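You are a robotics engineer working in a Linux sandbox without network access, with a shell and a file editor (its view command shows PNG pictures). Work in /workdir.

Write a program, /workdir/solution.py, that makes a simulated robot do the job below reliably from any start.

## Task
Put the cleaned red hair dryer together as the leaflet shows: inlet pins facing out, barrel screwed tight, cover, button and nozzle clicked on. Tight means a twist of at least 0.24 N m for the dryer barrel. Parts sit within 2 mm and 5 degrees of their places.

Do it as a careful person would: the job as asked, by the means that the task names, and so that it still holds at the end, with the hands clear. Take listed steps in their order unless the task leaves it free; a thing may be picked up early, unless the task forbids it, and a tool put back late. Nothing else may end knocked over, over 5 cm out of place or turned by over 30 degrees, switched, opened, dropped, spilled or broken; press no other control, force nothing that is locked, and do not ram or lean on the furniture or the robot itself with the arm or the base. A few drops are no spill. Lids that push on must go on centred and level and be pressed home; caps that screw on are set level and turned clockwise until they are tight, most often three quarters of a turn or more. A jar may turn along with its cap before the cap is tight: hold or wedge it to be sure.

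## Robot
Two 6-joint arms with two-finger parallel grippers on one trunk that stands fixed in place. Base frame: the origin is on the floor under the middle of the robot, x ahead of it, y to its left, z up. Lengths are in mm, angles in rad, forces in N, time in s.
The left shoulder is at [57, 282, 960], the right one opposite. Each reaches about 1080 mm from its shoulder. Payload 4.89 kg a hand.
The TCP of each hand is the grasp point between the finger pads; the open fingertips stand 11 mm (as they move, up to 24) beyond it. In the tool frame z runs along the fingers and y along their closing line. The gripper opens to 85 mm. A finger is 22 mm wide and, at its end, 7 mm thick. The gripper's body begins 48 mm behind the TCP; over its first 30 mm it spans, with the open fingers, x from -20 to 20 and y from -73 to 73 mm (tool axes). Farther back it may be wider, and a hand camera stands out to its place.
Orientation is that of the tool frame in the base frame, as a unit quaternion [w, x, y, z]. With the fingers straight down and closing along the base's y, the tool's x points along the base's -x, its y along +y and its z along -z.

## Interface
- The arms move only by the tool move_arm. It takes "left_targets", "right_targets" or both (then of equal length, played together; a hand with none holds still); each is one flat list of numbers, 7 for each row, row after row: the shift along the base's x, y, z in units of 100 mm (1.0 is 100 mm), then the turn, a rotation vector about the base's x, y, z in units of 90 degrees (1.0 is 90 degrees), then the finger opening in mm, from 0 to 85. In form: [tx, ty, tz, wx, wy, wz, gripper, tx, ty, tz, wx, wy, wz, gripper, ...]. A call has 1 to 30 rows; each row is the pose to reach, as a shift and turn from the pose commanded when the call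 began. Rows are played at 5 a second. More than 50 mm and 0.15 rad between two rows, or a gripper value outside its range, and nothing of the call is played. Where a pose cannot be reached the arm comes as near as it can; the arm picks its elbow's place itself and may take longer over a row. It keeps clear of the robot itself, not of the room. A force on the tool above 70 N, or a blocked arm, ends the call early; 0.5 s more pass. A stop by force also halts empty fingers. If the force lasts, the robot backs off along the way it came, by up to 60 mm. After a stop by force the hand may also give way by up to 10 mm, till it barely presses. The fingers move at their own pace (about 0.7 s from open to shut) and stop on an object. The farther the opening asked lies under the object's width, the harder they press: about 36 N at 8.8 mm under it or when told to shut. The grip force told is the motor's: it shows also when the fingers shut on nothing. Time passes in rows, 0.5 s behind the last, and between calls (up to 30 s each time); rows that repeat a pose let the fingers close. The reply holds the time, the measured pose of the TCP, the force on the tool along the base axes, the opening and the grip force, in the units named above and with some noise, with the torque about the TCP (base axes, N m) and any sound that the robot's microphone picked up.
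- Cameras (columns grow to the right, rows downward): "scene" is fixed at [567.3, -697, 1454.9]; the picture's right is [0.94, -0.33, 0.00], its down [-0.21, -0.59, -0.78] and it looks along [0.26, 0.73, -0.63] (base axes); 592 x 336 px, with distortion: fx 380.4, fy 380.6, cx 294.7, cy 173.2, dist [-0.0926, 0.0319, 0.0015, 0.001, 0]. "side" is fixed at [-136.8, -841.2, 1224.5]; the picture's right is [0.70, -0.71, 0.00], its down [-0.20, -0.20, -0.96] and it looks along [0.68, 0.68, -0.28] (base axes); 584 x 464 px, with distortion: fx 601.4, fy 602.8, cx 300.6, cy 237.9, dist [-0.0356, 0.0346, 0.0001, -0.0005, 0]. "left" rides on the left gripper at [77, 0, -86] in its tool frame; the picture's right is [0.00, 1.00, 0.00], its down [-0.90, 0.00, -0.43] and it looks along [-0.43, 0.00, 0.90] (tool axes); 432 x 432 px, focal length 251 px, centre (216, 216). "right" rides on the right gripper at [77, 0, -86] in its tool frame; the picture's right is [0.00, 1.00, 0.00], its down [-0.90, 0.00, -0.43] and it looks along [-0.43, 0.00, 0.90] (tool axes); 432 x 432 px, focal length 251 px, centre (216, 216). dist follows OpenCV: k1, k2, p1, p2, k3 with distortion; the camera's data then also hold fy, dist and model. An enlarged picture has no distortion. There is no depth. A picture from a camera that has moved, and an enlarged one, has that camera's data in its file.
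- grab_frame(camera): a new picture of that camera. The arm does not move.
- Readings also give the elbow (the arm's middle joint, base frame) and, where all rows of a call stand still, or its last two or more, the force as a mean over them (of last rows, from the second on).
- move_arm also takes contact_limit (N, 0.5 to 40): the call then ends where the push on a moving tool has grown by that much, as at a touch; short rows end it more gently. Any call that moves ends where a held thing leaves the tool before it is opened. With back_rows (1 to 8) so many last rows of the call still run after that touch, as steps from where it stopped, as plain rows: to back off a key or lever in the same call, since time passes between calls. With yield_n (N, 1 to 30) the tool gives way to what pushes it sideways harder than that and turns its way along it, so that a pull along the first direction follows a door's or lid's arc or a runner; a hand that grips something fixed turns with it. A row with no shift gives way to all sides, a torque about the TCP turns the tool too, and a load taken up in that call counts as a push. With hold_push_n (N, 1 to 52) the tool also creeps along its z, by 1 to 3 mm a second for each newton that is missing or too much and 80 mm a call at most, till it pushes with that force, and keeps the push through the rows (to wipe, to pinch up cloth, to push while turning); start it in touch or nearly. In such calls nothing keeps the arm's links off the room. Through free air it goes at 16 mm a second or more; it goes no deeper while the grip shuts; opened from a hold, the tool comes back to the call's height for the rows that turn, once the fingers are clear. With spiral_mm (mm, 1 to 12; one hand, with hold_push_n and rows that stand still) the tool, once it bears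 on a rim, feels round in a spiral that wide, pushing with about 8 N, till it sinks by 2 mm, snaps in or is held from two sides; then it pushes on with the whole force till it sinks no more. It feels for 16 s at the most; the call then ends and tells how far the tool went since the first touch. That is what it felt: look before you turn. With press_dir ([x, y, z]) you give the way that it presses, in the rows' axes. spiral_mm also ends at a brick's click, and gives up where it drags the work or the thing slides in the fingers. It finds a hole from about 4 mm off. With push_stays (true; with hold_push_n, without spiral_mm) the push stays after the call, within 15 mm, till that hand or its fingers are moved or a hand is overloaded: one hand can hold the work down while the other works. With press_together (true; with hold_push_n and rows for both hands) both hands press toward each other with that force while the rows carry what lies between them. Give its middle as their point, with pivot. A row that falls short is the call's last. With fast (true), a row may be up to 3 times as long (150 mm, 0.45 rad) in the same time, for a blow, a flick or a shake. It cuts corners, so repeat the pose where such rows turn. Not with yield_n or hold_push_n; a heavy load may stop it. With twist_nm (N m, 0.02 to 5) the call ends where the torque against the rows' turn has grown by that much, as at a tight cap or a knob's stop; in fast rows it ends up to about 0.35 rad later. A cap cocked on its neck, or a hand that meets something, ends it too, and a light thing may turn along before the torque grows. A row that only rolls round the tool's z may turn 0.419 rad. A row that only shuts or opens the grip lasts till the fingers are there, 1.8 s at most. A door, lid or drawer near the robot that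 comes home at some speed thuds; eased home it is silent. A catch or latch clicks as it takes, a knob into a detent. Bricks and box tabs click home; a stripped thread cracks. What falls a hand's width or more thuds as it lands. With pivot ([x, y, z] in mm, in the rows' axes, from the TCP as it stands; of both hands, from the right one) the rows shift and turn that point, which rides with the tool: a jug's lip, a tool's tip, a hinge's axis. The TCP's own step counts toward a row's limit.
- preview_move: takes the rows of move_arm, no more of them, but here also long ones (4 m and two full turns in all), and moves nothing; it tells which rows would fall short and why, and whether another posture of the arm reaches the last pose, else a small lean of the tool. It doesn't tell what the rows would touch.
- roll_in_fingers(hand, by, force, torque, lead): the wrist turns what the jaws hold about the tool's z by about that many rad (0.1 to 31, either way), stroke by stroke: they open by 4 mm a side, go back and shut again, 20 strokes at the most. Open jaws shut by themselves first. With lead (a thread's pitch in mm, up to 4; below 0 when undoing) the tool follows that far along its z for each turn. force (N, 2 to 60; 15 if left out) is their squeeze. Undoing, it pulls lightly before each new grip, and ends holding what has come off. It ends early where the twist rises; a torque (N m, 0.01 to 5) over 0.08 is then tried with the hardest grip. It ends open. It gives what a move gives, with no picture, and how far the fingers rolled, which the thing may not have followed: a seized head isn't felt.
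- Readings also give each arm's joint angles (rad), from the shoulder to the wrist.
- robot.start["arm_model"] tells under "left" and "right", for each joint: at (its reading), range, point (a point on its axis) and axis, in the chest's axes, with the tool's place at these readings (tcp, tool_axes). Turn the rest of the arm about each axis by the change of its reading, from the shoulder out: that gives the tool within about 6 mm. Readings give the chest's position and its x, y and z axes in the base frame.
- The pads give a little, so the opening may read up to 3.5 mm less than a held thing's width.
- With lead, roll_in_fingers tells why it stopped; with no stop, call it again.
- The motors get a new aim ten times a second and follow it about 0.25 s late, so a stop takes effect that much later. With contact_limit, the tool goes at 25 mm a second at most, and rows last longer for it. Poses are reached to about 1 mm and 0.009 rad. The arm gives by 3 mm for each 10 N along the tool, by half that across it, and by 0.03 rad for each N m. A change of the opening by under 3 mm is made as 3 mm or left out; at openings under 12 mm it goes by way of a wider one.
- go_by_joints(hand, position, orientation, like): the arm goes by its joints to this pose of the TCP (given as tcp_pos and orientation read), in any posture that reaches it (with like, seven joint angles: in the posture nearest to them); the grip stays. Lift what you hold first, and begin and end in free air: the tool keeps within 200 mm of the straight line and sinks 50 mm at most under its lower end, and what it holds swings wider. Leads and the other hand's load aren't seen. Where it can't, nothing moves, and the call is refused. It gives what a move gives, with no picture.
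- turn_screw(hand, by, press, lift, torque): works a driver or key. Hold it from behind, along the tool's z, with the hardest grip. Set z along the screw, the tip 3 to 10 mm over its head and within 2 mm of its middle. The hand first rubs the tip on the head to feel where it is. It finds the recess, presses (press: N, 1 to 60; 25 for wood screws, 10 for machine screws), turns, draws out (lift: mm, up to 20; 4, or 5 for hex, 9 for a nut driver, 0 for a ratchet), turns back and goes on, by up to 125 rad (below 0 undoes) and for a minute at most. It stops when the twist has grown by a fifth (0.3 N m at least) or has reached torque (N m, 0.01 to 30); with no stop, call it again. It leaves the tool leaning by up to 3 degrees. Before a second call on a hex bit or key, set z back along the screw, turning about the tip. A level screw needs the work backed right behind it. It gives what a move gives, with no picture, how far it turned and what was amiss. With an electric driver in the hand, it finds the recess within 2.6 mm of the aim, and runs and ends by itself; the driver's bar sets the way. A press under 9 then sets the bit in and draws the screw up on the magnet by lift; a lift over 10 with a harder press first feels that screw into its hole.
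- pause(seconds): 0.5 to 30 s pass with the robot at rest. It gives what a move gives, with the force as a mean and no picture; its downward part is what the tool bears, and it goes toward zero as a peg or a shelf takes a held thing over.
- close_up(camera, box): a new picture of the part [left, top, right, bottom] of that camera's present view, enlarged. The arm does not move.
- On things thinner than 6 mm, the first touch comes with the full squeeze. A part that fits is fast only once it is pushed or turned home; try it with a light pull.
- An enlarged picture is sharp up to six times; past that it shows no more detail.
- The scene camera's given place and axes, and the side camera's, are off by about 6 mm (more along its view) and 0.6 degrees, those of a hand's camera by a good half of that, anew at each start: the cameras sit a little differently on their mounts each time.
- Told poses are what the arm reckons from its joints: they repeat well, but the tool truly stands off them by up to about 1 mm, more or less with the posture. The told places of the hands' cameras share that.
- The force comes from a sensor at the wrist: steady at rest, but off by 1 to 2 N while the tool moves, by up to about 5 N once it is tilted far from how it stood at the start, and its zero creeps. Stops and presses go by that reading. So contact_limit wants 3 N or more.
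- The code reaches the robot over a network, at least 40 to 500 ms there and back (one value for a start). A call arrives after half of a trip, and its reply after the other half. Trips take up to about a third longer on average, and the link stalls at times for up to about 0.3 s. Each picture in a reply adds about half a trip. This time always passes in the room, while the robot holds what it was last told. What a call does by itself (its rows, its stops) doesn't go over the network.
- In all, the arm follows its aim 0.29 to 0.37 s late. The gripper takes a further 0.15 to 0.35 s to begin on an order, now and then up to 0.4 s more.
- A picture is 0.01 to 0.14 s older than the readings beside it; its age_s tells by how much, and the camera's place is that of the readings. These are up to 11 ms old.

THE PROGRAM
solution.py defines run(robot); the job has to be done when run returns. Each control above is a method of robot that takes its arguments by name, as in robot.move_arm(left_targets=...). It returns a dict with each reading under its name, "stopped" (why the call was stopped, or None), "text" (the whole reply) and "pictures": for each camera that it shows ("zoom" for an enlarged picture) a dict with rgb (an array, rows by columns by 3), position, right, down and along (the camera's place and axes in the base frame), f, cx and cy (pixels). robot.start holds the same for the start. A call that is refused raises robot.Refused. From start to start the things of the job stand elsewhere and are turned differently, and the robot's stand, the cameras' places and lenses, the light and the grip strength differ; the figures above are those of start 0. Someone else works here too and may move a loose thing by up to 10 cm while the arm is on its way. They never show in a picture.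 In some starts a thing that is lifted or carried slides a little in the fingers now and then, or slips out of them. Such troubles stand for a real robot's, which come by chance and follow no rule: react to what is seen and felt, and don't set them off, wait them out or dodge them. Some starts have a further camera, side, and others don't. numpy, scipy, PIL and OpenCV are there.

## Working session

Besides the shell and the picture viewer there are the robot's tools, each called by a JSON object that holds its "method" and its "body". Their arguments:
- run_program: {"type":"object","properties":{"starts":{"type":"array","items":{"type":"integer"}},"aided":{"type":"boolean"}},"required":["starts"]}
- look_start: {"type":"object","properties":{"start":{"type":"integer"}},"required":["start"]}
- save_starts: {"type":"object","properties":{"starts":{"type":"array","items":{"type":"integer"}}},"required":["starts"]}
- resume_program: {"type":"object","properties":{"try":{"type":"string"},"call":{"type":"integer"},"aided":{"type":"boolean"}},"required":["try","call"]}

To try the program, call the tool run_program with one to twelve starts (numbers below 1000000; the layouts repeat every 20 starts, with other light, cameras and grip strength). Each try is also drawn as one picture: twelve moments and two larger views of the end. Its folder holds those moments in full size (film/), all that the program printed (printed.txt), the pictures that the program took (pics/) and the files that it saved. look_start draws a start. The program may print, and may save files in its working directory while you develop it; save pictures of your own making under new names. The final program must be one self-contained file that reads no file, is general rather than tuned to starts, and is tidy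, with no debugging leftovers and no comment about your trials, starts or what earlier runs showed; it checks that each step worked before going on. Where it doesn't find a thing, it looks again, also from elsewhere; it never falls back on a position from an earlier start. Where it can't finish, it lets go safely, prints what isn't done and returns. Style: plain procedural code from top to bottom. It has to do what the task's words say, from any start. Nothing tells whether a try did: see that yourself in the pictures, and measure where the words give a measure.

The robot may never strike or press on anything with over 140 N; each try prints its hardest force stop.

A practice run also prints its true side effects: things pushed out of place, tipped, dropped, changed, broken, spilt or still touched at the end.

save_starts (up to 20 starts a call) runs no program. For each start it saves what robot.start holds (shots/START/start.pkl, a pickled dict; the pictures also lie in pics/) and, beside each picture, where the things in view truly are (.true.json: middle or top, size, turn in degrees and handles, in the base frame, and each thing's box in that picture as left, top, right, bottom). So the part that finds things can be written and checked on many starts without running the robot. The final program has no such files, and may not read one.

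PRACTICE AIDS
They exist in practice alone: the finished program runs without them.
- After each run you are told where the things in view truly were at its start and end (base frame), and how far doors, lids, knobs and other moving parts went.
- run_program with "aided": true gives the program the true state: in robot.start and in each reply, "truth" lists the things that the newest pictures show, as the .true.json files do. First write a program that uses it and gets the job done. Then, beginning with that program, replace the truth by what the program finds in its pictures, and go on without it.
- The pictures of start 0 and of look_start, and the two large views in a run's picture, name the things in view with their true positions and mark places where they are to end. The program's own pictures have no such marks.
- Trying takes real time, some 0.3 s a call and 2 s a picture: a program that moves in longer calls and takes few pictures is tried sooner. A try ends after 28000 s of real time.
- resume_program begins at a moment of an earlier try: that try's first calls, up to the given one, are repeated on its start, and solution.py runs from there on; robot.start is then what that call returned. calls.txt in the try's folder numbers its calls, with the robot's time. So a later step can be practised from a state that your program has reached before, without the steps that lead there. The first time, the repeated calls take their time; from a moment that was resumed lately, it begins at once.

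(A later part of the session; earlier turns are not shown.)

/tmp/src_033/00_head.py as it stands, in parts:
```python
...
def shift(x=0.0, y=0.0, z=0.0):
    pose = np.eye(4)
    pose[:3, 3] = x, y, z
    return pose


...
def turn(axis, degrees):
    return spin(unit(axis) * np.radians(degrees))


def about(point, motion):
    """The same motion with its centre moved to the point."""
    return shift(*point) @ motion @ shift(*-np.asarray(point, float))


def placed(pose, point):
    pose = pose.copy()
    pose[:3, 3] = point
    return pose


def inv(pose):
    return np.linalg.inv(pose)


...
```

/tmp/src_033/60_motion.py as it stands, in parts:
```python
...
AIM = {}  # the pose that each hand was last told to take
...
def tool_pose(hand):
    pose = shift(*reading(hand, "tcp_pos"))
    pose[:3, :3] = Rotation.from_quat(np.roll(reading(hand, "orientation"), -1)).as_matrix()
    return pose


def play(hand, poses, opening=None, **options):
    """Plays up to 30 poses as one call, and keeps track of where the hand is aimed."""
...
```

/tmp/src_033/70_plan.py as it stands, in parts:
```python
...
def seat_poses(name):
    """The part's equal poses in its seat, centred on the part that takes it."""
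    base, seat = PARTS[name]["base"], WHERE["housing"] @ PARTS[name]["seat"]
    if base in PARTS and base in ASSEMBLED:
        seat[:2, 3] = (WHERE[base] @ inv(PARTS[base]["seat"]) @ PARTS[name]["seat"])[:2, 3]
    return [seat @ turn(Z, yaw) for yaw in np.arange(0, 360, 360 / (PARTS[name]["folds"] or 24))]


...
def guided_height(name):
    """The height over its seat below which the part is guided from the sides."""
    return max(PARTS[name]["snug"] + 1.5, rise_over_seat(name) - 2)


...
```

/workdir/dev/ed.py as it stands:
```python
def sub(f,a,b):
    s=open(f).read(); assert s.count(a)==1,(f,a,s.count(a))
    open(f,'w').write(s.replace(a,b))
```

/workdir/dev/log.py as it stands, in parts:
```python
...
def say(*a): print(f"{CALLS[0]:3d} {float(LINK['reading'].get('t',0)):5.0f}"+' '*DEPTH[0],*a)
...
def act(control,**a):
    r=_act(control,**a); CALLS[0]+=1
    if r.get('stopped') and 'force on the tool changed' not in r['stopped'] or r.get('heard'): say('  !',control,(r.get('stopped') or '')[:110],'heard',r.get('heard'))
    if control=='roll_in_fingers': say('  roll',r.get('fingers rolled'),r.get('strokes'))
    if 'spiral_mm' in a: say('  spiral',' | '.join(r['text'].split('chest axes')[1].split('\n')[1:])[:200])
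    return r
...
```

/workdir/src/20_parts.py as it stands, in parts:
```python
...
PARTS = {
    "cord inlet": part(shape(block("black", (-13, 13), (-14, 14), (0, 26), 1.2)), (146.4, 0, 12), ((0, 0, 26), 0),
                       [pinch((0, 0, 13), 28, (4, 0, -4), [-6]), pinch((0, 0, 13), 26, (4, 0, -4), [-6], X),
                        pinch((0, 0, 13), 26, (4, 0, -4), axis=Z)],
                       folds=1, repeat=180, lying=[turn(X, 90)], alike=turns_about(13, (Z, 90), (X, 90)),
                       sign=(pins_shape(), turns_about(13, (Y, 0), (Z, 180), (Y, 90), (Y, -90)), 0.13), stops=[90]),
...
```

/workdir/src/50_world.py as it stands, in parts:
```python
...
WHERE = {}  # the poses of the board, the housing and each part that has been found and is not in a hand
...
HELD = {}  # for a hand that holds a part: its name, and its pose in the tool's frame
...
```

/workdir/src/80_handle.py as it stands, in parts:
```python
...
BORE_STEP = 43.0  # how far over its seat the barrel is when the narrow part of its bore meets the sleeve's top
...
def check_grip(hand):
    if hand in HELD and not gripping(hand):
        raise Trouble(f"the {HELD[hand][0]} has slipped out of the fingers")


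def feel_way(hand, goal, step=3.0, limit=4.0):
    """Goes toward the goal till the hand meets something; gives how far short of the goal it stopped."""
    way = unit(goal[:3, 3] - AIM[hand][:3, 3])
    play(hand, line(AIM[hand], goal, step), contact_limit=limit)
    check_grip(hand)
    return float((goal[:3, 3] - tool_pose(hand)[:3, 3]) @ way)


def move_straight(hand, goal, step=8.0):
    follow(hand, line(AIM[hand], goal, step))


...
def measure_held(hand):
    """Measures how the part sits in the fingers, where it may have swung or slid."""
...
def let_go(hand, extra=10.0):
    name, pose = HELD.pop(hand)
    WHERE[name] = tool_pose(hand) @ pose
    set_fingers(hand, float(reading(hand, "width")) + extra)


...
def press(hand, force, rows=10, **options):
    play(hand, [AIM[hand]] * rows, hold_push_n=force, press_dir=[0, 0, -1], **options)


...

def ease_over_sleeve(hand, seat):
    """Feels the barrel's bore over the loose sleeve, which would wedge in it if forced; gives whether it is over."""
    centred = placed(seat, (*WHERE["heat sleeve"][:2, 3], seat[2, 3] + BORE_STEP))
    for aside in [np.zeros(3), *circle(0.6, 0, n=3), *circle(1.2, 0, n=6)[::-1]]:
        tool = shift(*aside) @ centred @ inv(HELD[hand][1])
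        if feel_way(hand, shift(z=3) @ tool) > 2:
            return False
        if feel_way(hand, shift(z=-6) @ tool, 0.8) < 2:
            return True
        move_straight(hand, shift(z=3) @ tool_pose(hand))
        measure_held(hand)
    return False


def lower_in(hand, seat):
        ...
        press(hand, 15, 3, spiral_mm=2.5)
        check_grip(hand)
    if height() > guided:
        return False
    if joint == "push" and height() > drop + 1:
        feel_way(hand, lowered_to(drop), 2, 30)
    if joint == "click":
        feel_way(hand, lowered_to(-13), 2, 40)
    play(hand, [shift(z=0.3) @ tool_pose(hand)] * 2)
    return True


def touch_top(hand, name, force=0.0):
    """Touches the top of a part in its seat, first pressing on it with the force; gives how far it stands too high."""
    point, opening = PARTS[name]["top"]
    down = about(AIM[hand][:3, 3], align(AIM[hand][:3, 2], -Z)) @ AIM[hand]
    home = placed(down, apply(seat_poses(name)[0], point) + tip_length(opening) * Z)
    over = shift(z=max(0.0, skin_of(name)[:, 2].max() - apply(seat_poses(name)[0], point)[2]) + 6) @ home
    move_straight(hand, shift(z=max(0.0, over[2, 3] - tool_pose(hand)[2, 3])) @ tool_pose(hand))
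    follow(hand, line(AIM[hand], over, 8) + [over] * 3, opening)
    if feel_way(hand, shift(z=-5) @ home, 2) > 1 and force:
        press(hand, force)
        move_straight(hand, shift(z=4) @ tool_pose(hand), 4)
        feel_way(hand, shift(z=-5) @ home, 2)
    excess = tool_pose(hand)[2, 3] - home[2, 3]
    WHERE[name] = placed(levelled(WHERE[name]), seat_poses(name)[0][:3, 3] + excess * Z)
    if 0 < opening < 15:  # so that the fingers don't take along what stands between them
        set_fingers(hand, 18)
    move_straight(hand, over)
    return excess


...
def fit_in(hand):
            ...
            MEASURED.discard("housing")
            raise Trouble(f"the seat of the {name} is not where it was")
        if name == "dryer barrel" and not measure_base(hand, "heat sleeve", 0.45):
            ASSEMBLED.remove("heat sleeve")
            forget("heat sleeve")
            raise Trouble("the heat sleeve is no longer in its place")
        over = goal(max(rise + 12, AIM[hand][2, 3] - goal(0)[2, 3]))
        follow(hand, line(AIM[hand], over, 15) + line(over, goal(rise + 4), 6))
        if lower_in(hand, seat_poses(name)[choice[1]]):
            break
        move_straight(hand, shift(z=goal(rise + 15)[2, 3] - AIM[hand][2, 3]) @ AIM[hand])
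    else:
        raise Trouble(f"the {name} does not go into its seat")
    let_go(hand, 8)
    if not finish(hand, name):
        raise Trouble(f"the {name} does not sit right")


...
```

```bash
cd /workdir; cut -c1-130 $(ls -d runs/*_start317 | tail -1)/log.txt | grep -v -E "measure_base sees housing|EASED True|down to" | tail -n +5 | head -90
```

```text
519  1200 TRY 0
521  1204 held [ 0.2  0.3 84.4] z[ 0. -0. -1.] y170.0 moved [ 0.2  0.3 -0.7] 0.1 sure 0.58 w 54.3
523  1204 measure_base sees heat sleeve [788.6 125.7 811.8] z[-0. -0.  1.] y30.8 True 0.68
523  1204 sleeve off [-0.55 -0.61 60.02]
525  1214 feel 4.0 short 0.8 [-0.73 -0.37 94.77] F [1.4 0.1 0.4]
526  1217 feel 4.0 short -0.0 [-0.73 -0.47 84.97] F [ 0.8  0.1 -0.1]
527  1220 feel 4.0 short -0.1 [ 0.78  0.53 59.87] F [ 1.1 -0.3  0.2]
529  1224 feel 4.0 short -0.3 [-0.94 -0.53 59.67] F [1.5 0.2 0.6]
531  1229 feel 4.0 short -0.0 [ 0.99  0.73 59.97] F [ 0.9 -0.2  0.6]
533  1234 feel 4.0 short 0.4 [-0.92  0.37 60.37] F [0.  0.1 0.4]
535  1238 feel 4.0 short -0.1 [ 0.44 -1.06 59.87] F [ 1.4  0.1 -0.1]
537  1243 TRY 1
539  1244 held [ 0.2  0.3 84.4] z[ 0. -0. -1.] y170.3 moved [0.  0.1 0. ] 0.0 sure 0.57 w 54.1
541  1244 measure_base sees heat sleeve [788.9 125.2 811.9] z[-0.  0.  1.] y30.5 True 0.66
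541  1244 sleeve off [-0.45 -0.23 60.05]
543  1255 feel 4.0 short 0.2 [ 0.06  0.23 94.21] F [ 0.2 -0.5  0.4]
544  1258 feel 4.0 short -0.2 [-0.14 -0.07 84.81] F [ 1.  -0.6  0.3]
545  1261 feel 4.0 short 0.3 [ 0.45  0.46 60.31] F [ 0.3 -0.4  0.1]
547  1266 feel 4.0 short -0.2 [-1.35  0.07 59.81] F [ 1.   0.3 -0.3]
549  1271 feel 4.0 short 0.1 [-0.45  0.76 60.11] F [ 0.9  0.2 -0.1]
551  1275 feel 4.0 short -0.5 [-1.25  0.17 59.51] F [ 1.  -0.1 -0.2]
553  1280 feel 4.0 short 0.1 [ 1.16 -0.68 60.11] F [1.1 0.2 0.1]
555  1284 TRY 2
557  1286 held [ 0.2  0.3 84.4] z[ 0. -0. -1.] y170.7 moved [ 0.1  0.  -0. ] 0.0 sure 0.56 w 54.1
559  1286 measure_base sees heat sleeve [788.9 124.3 812.1] z[-0.  0.  1.] y30.5 True 0.72
559  1286 sleeve off [ 0.47 -0.91 60.09]
561  1296 feel 4.0 short 0.7 [ 0.1  -0.07 94.68] F [ 1.1  0.1 -0.1]
562  1300 feel 4.0 short 0.2 [ 0.1  -0.87 85.18] F [0.6 0.3 0. ]
563  1302 feel 4.0 short 0.2 [-0.64  1.71 60.28] F [ 1.4 -0.7 -0.4]
565  1307 feel 4.0 short 0.3 [-0.6   0.92 60.28] F [ 1.  -0.1  0. ]
567  1312 feel 4.0 short -0.5 [-1.12 -1.14 59.48] F [ 1.2 -0.7  0.3]
569  1316 feel 4.0 short 0.2 [ 0.88 -0.54 60.18] F [ 1.1 -0.6 -0.5]
571  1321 feel 4.0 short -0.6 [-0.12 -1.24 59.38] F [ 1.4 -0.3 -0.6]
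573  1325 TRY 3
575  1327 held [ 0.1  0.3 84.4] z[ 0. -0. -1.] y170.4 moved [-0.1 -0.1  0. ] 0.1 sure 0.57 w 54.1
577  1327 measure_base sees heat sleeve [789.3 125.4 812.1] z[0. 0. 1.] y31.9 True 0.68
577  1327 sleeve off [ 0.24  0.01 60.1 ]
579  1336 feel 4.0 short 0.2 [ 0.43 -0.26 94.21] F [ 1.1 -0.4  0.6]
580  1340 feel 4.0 short -0.1 [ 0.03 -0.35 84.91] F [ 1.1 -0.3 -0.1]
581  1343 feel 4.0 short 0.1 [ 0.62 -0.86 60.11] F [ 1.2 -0.2  0.4]
583  1347 feel 4.0 short -0.1 [ 1.07  1.29 59.9 ] F [ 1.8  0.2 -0.2]
585  1352 feel 4.0 short 0.0 [ 1.24 -0.38 60.  ] F [ 0.8  0.6 -0.1]
587  1356 feel 4.0 short 0.4 [-0.56 -0.75 60.4 ] F [ 1.  -0.9 -0.4]
589  1361 feel 4.0 short -0.1 [-0.94  0.42 59.9 ] F [ 1.3 -0.1 -0.3]
591  1366 TRY 4
593  1367 held [ 0.1  0.3 84.5] z[ 0. -0. -1.] y170.7 moved [0. 0. 0.] 0.0 sure 0.57 w 54.1
595  1367 measure_base sees heat sleeve [789.3 125.5 812.2] z[-0.  0.  1.] y30.7 True 0.7
595  1367 sleeve off [-0.92 -0.5  60.09]
597  1378 feel 4.0 short 0.1 [-0.83  0.14 94.11] F [ 0.8 -0.3 -0.2]
598  1381 feel 4.0 short 0.2 [-1.03 -0.05 85.21] F [ 1.   0.7 -0.4]
599  1384 feel 4.0 short 9.7 [ 0.77  0.94 69.71] F [1.4 0.1 1. ]
599  1384 JAM [ 0.77  0.94 69.71]
600  1386 pressed [ 0.69  0.79 69.61] [1.2, 0.1, 6.1] [0.06, 0.32, -0.01]
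601  1387 lifted
602  1389 feel 4.0 short 9.5 [ 0.87  0.84 69.51] F [0.7 0.1 1.4]
603  1390 centred
604  1392 feel 4.0 short 9.2 [-1.49 -1.61 69.21] F [1.7 0.3 1.4]
605  1396 twisted [-1.64 -1.99 60.51] None
606  1397 feel 4.0 short 0.5 [-1.64 -1.99 60.51] F [1.4 0.  0.4]
606  1397 FREED by twisting
607  1397 held [ 1.   0.2 84.4] z[-0.01 -0.   -1.  ] y170.9 moved [ 0.9 -0.1 -0.1] 0.8 sure 0.58 w 54.1
608  1402 TRY 5
610  1404 held [ 1.1  0.2 84.5] z[-0.01 -0.   -1.  ] y171.3 moved [0.1 0.  0.1] 0.1 sure 0.57 w 54.1
612  1404 measure_base sees heat sleeve [788.1 126.1 812.3] z[-0. -0.  1.] y30.2 True 0.68
612  1404 sleeve off [-1.13 -1.08 60.11]
614  1415 feel 4.0 short 0.1 [-1.63 -0.12 94.06] F [ 1.1  0.6 -0.1]
615  1418 feel 4.0 short -0.0 [-1.83 -0.32 84.96] F [ 1.5 -0.1  0.2]
616  1421 feel 4.0 short -0.7 [ 0.67  0.87 59.26] F [ 1.7 -0.1 -0.3]
618  1425 feel 4.0 short 0.2 [ 0.46  0.47 60.16] F [ 1.2  0.2 -0.7]
620  1430 feel 4.0 short 0.5 [ 1.36  0.07 60.46] F [ 1.9  0.1 -0.7]
622  1434 feel 4.0 short 0.0 [-1.49 -0.27 60.06] F [ 0.8  0.1 -0.6]
624  1439 feel 4.0 short 0.4 [ 0.71  0.92 60.36] F [ 0.6  0.2 -0.4]
626  1444 TRY 6
628  1445 held [ 1.1  0.2 84.5] z[-0.01 -0.   -1.  ] y171.4 moved [-0.1 -0.   0. ] 0.0 sure 0.58 w 54.1
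630  1445 measure_base sees heat sleeve [789.9 124.6 812.2] z[0. 0. 1.] y29.9 True 0.7
630  1445 sleeve off [ 0.26  0.07 60.09]
632  1455 feel 4.0 short 0.2 [-0.16  0.29 94.18] F [ 1.4  0.1 -0.1]
633  1458 feel 4.0 short 0.2 [-0.26  0.29 85.18] F [ 1.1 -0.4  0.1]
634  1461 feel 4.0 short -0.0 [ 0.64 -1.22 59.98] F [1.4 0.1 0.4]
636  1466 feel 4.0 short 0.1 [ 1.14  0.08 60.08] F [ 0.8  0.1 -0.1]
638  1471 feel 4.0 short -0.1 [-0.46  1.39 59.88] F [ 1.2  0.5 -0.3]
640  1475 feel 4.0 short 0.2 [-1.06  1.09 60.18] F [ 0.3 -0.1  0.1]
642  1480 feel 4.0 short -0.0 [-0.86  0.28 59.98] F [1.2 0.5 0.5]
644  1484 TRY 7
646  1486 held [ 1.1  0.2 84.5] z[-0.01 -0.   -1.  ] y171.0 moved [0. 0. 0.] 0.0 sure 0.57 w 54.1
648  1486 measure_base sees heat sleeve [790.  125.6 812.3] z[-0. -0.  1.] y30.3 True 0.7
648  1486 sleeve off [-0.3   1.   60.12]
650  1496 feel 4.0 short 0.1 [-0.38  1.26 94.09] F [0.6 0.2 0.5]
651  1500 feel 4.0 short 0.1 [-0.28  1.26 85.09] F [0.7 0.  0.6]
652  1503 feel 4.0 short -0.1 [ 0.4  -0.74 59.89] F [ 0.3 -0.2  0.5]
```

```bash
cd /workdir && cut -c1-130 runs/037_start317/log.txt | awk '/TRY 7/{f=1} f' | grep -v -E "measure_base sees housing|EASED True|down to|held|short -?0\.[0-9]" | head -60
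```

```text
644  1484 TRY 7
648  1486 measure_base sees heat sleeve [790.  125.6 812.3] z[-0. -0.  1.] y30.3 True 0.7
648  1486 sleeve off [-0.3   1.   60.12]
662  1526 TRY 8
666  1527 measure_base sees heat sleeve [788.2 125.1 812.4] z[-0.  0.  1.] y29.3 True 0.68
666  1527 sleeve off [-0.6  -0.86 60.16]
680  1566 TRY 9
684  1568 measure_base sees heat sleeve [789.2 124.4 812.3] z[0. 0. 1.] y29.6 True 0.7
684  1568 sleeve off [ 0.62 -0.5  60.12]
688  1584 feel 4.0 short 13.9 [-0.06  0.7  73.9 ] F [0.8 0.2 2.2]
688  1584 JAM [-0.06  0.7  73.9 ]
689  1586 pressed [ 0.02  0.63 73.7 ] [0.9, 0.3, 4.9] [-0.06, 0.24, -0.03]
690  1588 lifted
691  1589 feel 4.0 short 13.8 [ 0.23  0.4  73.8 ] F [ 0.8 -0.2  2. ]
692  1590 centred
693  1592 feel 4.0 short 13.7 [ 0.63 -0.   73.7 ] F [ 1.1 -0.6  1.4]
694  1596 twisted [ 0.38 -0.44 60.1 ] None
695  1598 FREED by twisting
697  1603 TRY 10
701  1605 measure_base sees heat sleeve [788.7 124.6 812.3] z[-0. -0.  1.] y29.5 True 0.7
701  1605 sleeve off [ 0.84 -1.07 60.1 ]
709  1630 feel 4.0 short 11.7 [ 0.43 -0.68 71.68] F [ 0.5 -0.4  0.3]
709  1630 JAM [ 0.43 -0.68 71.68]
710  1632 pressed [ 0.23 -0.48 65.78] [1.4, 0.1, 0.4] [-0.05, 0.22, 0.01]
711  1633 lifted
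712  1636 FREED by lifting
714  1641 TRY 11
718  1642 measure_base sees heat sleeve [789.4 125.7 812.4] z[-0.  0.  1.] y28.8 True 0.64
718  1642 sleeve off [-0.72  0.27 60.13]
726  1668 feel 4.0 short 3.7 [-0.34  0.46 63.73] F [ 1.2 -0.7  1. ]
726  1668 JAM [-0.34  0.46 63.73]
727  1670 pressed [-0.25  0.19 63.53] [0.5, -0.3, 4.7] [-0.07, 0.23, -0.02]
728  1672 lifted
729  1674 feel 4.0 short 3.3 [-0.34  0.26 63.33] F [ 1.4 -0.5  1.2]
730  1675 centred
731  1677 feel 4.0 short 3.8 [-0.73  0.17 63.83] F [ 0.9 -0.6  1.3]
732  1681 twisted [-0.13  0.1  52.23] None
732  1681 FREED by twisting
734  1686 TRY 12
738  1688 measure_base sees heat sleeve [788.7 125.9 812.3] z[0. 0. 1.] y30.3 True 0.68
738  1688 sleeve off [-1.03 -0.08 60.09]
742  1705 feel 4.0 short 1.2 [ 1.23  0.73 61.24] F [ 1.7 -0.6  2.1]
746  1715 feel 4.0 short 1.2 [ 1.34 -0.46 61.24] F [1.6 0.1 1.2]
752  1728 TRY 13
756  1730 measure_base sees heat sleeve [789.  124.6 812.3] z[-0. -0.  1.] y29.9 True 0.69
756  1730 sleeve off [ 0.69  0.67 60.11]
760  1747 feel 4.0 short 17.4 [ 0.04  0.29 77.33] F [ 1.1 -0.4  1.6]
760  1747 JAM [ 0.04  0.29 77.33]
761  1749 pressed [ 0.69  0.53 77.14] [0.9, -0.5, 7.0] [-0.16, 0.21, 0.0]
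762  1750 lifted
763  1752 feel 4.0 short 17.1 [ 0.46  0.66 77.14] F [ 0.8 -0.9  1.1]
764  1753 centred
765  1755 feel 4.0 short 17.1 [ 0.47  0.86 77.14] F [ 1.1 -0.2  1. ]
766  1759 twisted [ 0.6  -0.19 60.43] None
767  1761 feel 4.0 short -1.2 [ 0.7   0.   58.83] F [1.8 0.1 0.2]
767  1761 FREED by twisting
769  1765 empty left True 54.1
770  1767  stand down
775  1780   feel 4.0 short 4.0 [-98.35 100.8   -0.3 ] F [0.9 0.5 0.8]
780  1792 END 62.529098182
```

```bash
cd /workdir && cat > /tmp/e.py <<'EOF'
exec(open('dev/ed.py').read())
f='src/80_handle.py'
s=open(f).read()
a=s.index('def ease_over_sleeve'); b=s.index('def touch_top')
s=s[:a]+'''def height_over(hand, seat):
    return (tool_pose(hand) @ HELD[hand][1])[2, 3] - seat[2, 3]


def lower_barrel(hand, seat):
    """Lowers the barrel over the loose sleeve onto its thread; gives whether it got there.

    Where it sticks it is twisted to and fro, since a hard push would wedge the sleeve in its bore.
    """
    snug = PARTS["dryer barrel"]["snug"]
    on_sleeve = placed(seat, (*WHERE["heat sleeve"][:2, 3], seat[2, 3] + BORE_STEP)) @ inv(HELD[hand][1])
    feel_way(hand, shift(z=3) @ on_sleeve)
    if feel_way(hand, shift(z=-6) @ on_sleeve, 0.8) > 2:
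        press(hand, 8, 3, spiral_mm=2)
    for _ in range(4):
        feel_way(hand, shift(z=snug - 3) @ seat @ inv(HELD[hand][1]))
        if height_over(hand, seat) > snug + 1.5:
            twists = [about(AIM[hand][:3, 3], turn(Z, 20 * np.sin(k * np.pi / 8))) for k in range(1, 17)]
            play(hand, [twist @ AIM[hand] for twist in twists], hold_push_n=6, press_dir=[0, 0, -1])
        if height_over(hand, seat) < snug + 1.5:
            return True
        measure_held(hand)
        move_straight(hand, shift(z=height_over(hand, seat) + 1.5) @ seat @ inv(HELD[hand][1]))
    return False


def lower_in(hand, seat):
    """Lowers the held part into its seat by feel; gives whether it got as deep as the fingers can take it."""
    name = HELD[hand][0]
    joint, snug, drop = (PARTS[name][key] for key in ("joint", "snug", "drop"))
    guided = guided_height(name)

    def lowered_to(level):
        return shift(z=level - height_over(hand, seat)) @ tool_pose(hand)

    feel_way(hand, shift(z=drop - 3) @ seat @ inv(HELD[hand][1]))
    if height_over(hand, seat) > snug + 1.5:
        measure_held(hand)
    if height_over(hand, seat) > snug + 1.5:
        feel_way(hand, lowered_to(drop - 3), 3, 12)
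    if height_over(hand, seat) > guided:
        press(hand, 15, 3, spiral_mm=2.5)
        check_grip(hand)
    if height_over(hand, seat) > guided:
        return False
    if joint == "push" and height_over(hand, seat) > drop + 1:
        feel_way(hand, lowered_to(drop), 2, 30)
    if joint == "click":
        feel_way(hand, lowered_to(-13), 2, 40)
    return True


'''+s[b:]
open(f,'w').write(s)
sub(f,'''        if lower_in(hand, seat_poses(name)[choice[1]]):
''','''        if (lower_barrel if name == "dryer barrel" else lower_in)(hand, seat_poses(name)[choice[1]]):
''')
sub(f,'''    let_go(hand, 8)
    if not finish''','''    play(hand, [shift(z=0.3) @ tool_pose(hand)] * 2)
    let_go(hand, 8)
    if not finish''')
sub('dev/log.py','''    if 'spiral_mm' in a:''','''    if a.get('hold_push_n')==6: say('  twist')
    if 'spiral_mm' in a:''')
EOF
python3 /tmp/e.py; grep -n "in_seat(" src/*.py; sed -n '/== dryer barrel/,$p' runs/035_start317/log.txt | grep -n -E "search|survey" | head
```

```text
src/70_plan.py:87:def in_seat(name):
src/75_look.py:68:        if rated(name, pose, views) < 0.3 and not in_seat(name):
src/90_main.py:48:    if way_known and in_seat(name):
41:554  1312 survey 2
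78:636  1488 survey 3
```

```bash
cd /workdir && ls && wc -l src/*.py && cat dev/mk.sh
```

```text
__pycache__
dev
pics
runs
shots
solution.py
src
start0
    89 src/00_head.py
    82 src/10_mesh.py
   195 src/20_parts.py
   142 src/30_vision.py
   111 src/40_arm.py
   164 src/50_world.py
   308 src/55_search.py
   173 src/60_motion.py
   255 src/70_plan.py
   160 src/75_look.py
   347 src/80_handle.py
    99 src/90_main.py
  2125 total
#!/bin/bash
cd /workdir; cat "$@" > solution.py; python3 -m py_compile solution.py
```

```bash
cd /workdir && cat src/90_main.py
```

```text
# ---------------------------------------------------------------- the job

def get_bearings(attempt):
    """Calibrates the hands' cameras, and finds the housing, the parts and what stands round them."""
    for name in loose_parts():
        forget(name)
    for hand in HANDS:
        travel(hand, shift(-40 * (attempt % 3)) @ over_table(250 * side(hand)), 85)
        calibrate(hand)
    find_housing()
    ROOM["table"] = WHERE["housing"][2, 3] - BOARD_THICKNESS
    views = survey(attempt)
    map_room(views)
    find_parts(views)
    MEASURED.add("housing")


def look_round(name, attempt, troubled):
    """Surveys the table anew after a trouble, and from place after place while a part is missing."""
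    if "housing" not in MEASURED:
        get_bearings(attempt)
    elif troubled:
        find_parts(survey(attempt))
    if any(other not in WHERE for other in PARTS):
        find_parts(survey(attempt + 1))
    if name not in WHERE or len(REFUTED[name]) > 1:  # it may have been taken for another part
        for other in set(loose_parts()) - MEASURED:
            forget(other)
        find_parts(survey(attempt + 2), name)


def neighbours_of(name, gap):
    points = skin_of(name)[::20, :2]
    return [other for other in loose_parts() if other != name
            and np.linalg.norm(points[:, None] - skin_of(other)[::20, :2], axis=2).min() < gap]


def advance(name):
    """Makes the next move toward fitting the part."""
    if name not in WHERE:
        raise Trouble(f"the {name} is not to be seen")
    for other in neighbours_of(name, 30):
        if other not in MEASURED:
            inspect(other)
    views, way_known = inspect(name)
    if way_known and in_seat(name):
        if finish(reach_over(name), name):
            return
        if PARTS[name]["joint"] == "click":  # a pull at it could lift the whole dryer
            raise Trouble(f"the {name} does not click home")
    plan = plan_next(name, way_known)
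    if plan and plan["name"] != name:
        views, _ = inspect(plan["name"])
        plan = plan_standing(plan["name"])
    if plan is None:
        return drag(name)
    take(plan, views)
    if plan["rest"] is None:
        fit_in(plan["hand"])
    else:
        stand_down(plan["hand"], plan["rest"])


def left_over():
    return [name for name in PARTS if name not in ASSEMBLED]


def assemble():
    """Works on the parts in their order, looking round anew after each trouble, till all are in or one won't go in."""
    attempts, troubled = dict.fromkeys(PARTS, 0), False
    while left_over() and attempts[left_over()[0]] < 12:
        name = left_over()[0]
        try:
            for hand in HANDS if troubled else ():
                empty_hand(hand)
            look_round(name, attempts[name], troubled)
            troubled = False
            advance(name)
        except Trouble as trouble:
            print(trouble)
            troubled = True
        attempts[name] += 1


def run(robot):
    LINK.update(robot=robot, reading=dict(robot.start))
    for hand in HANDS:
        AIM[hand], OPENING[hand] = tool_pose(hand), 85.0
        play(hand, line(AIM[hand], parked(hand), 25))
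    assemble()
    for hand in HANDS:
        try:
            empty_hand(hand)
            travel(hand, parked(hand), 85)
        except Trouble as trouble:
            print(trouble)
    print("Not done: " + ", ".join(left_over()) if left_over() else "The hair dryer is put together.")
```

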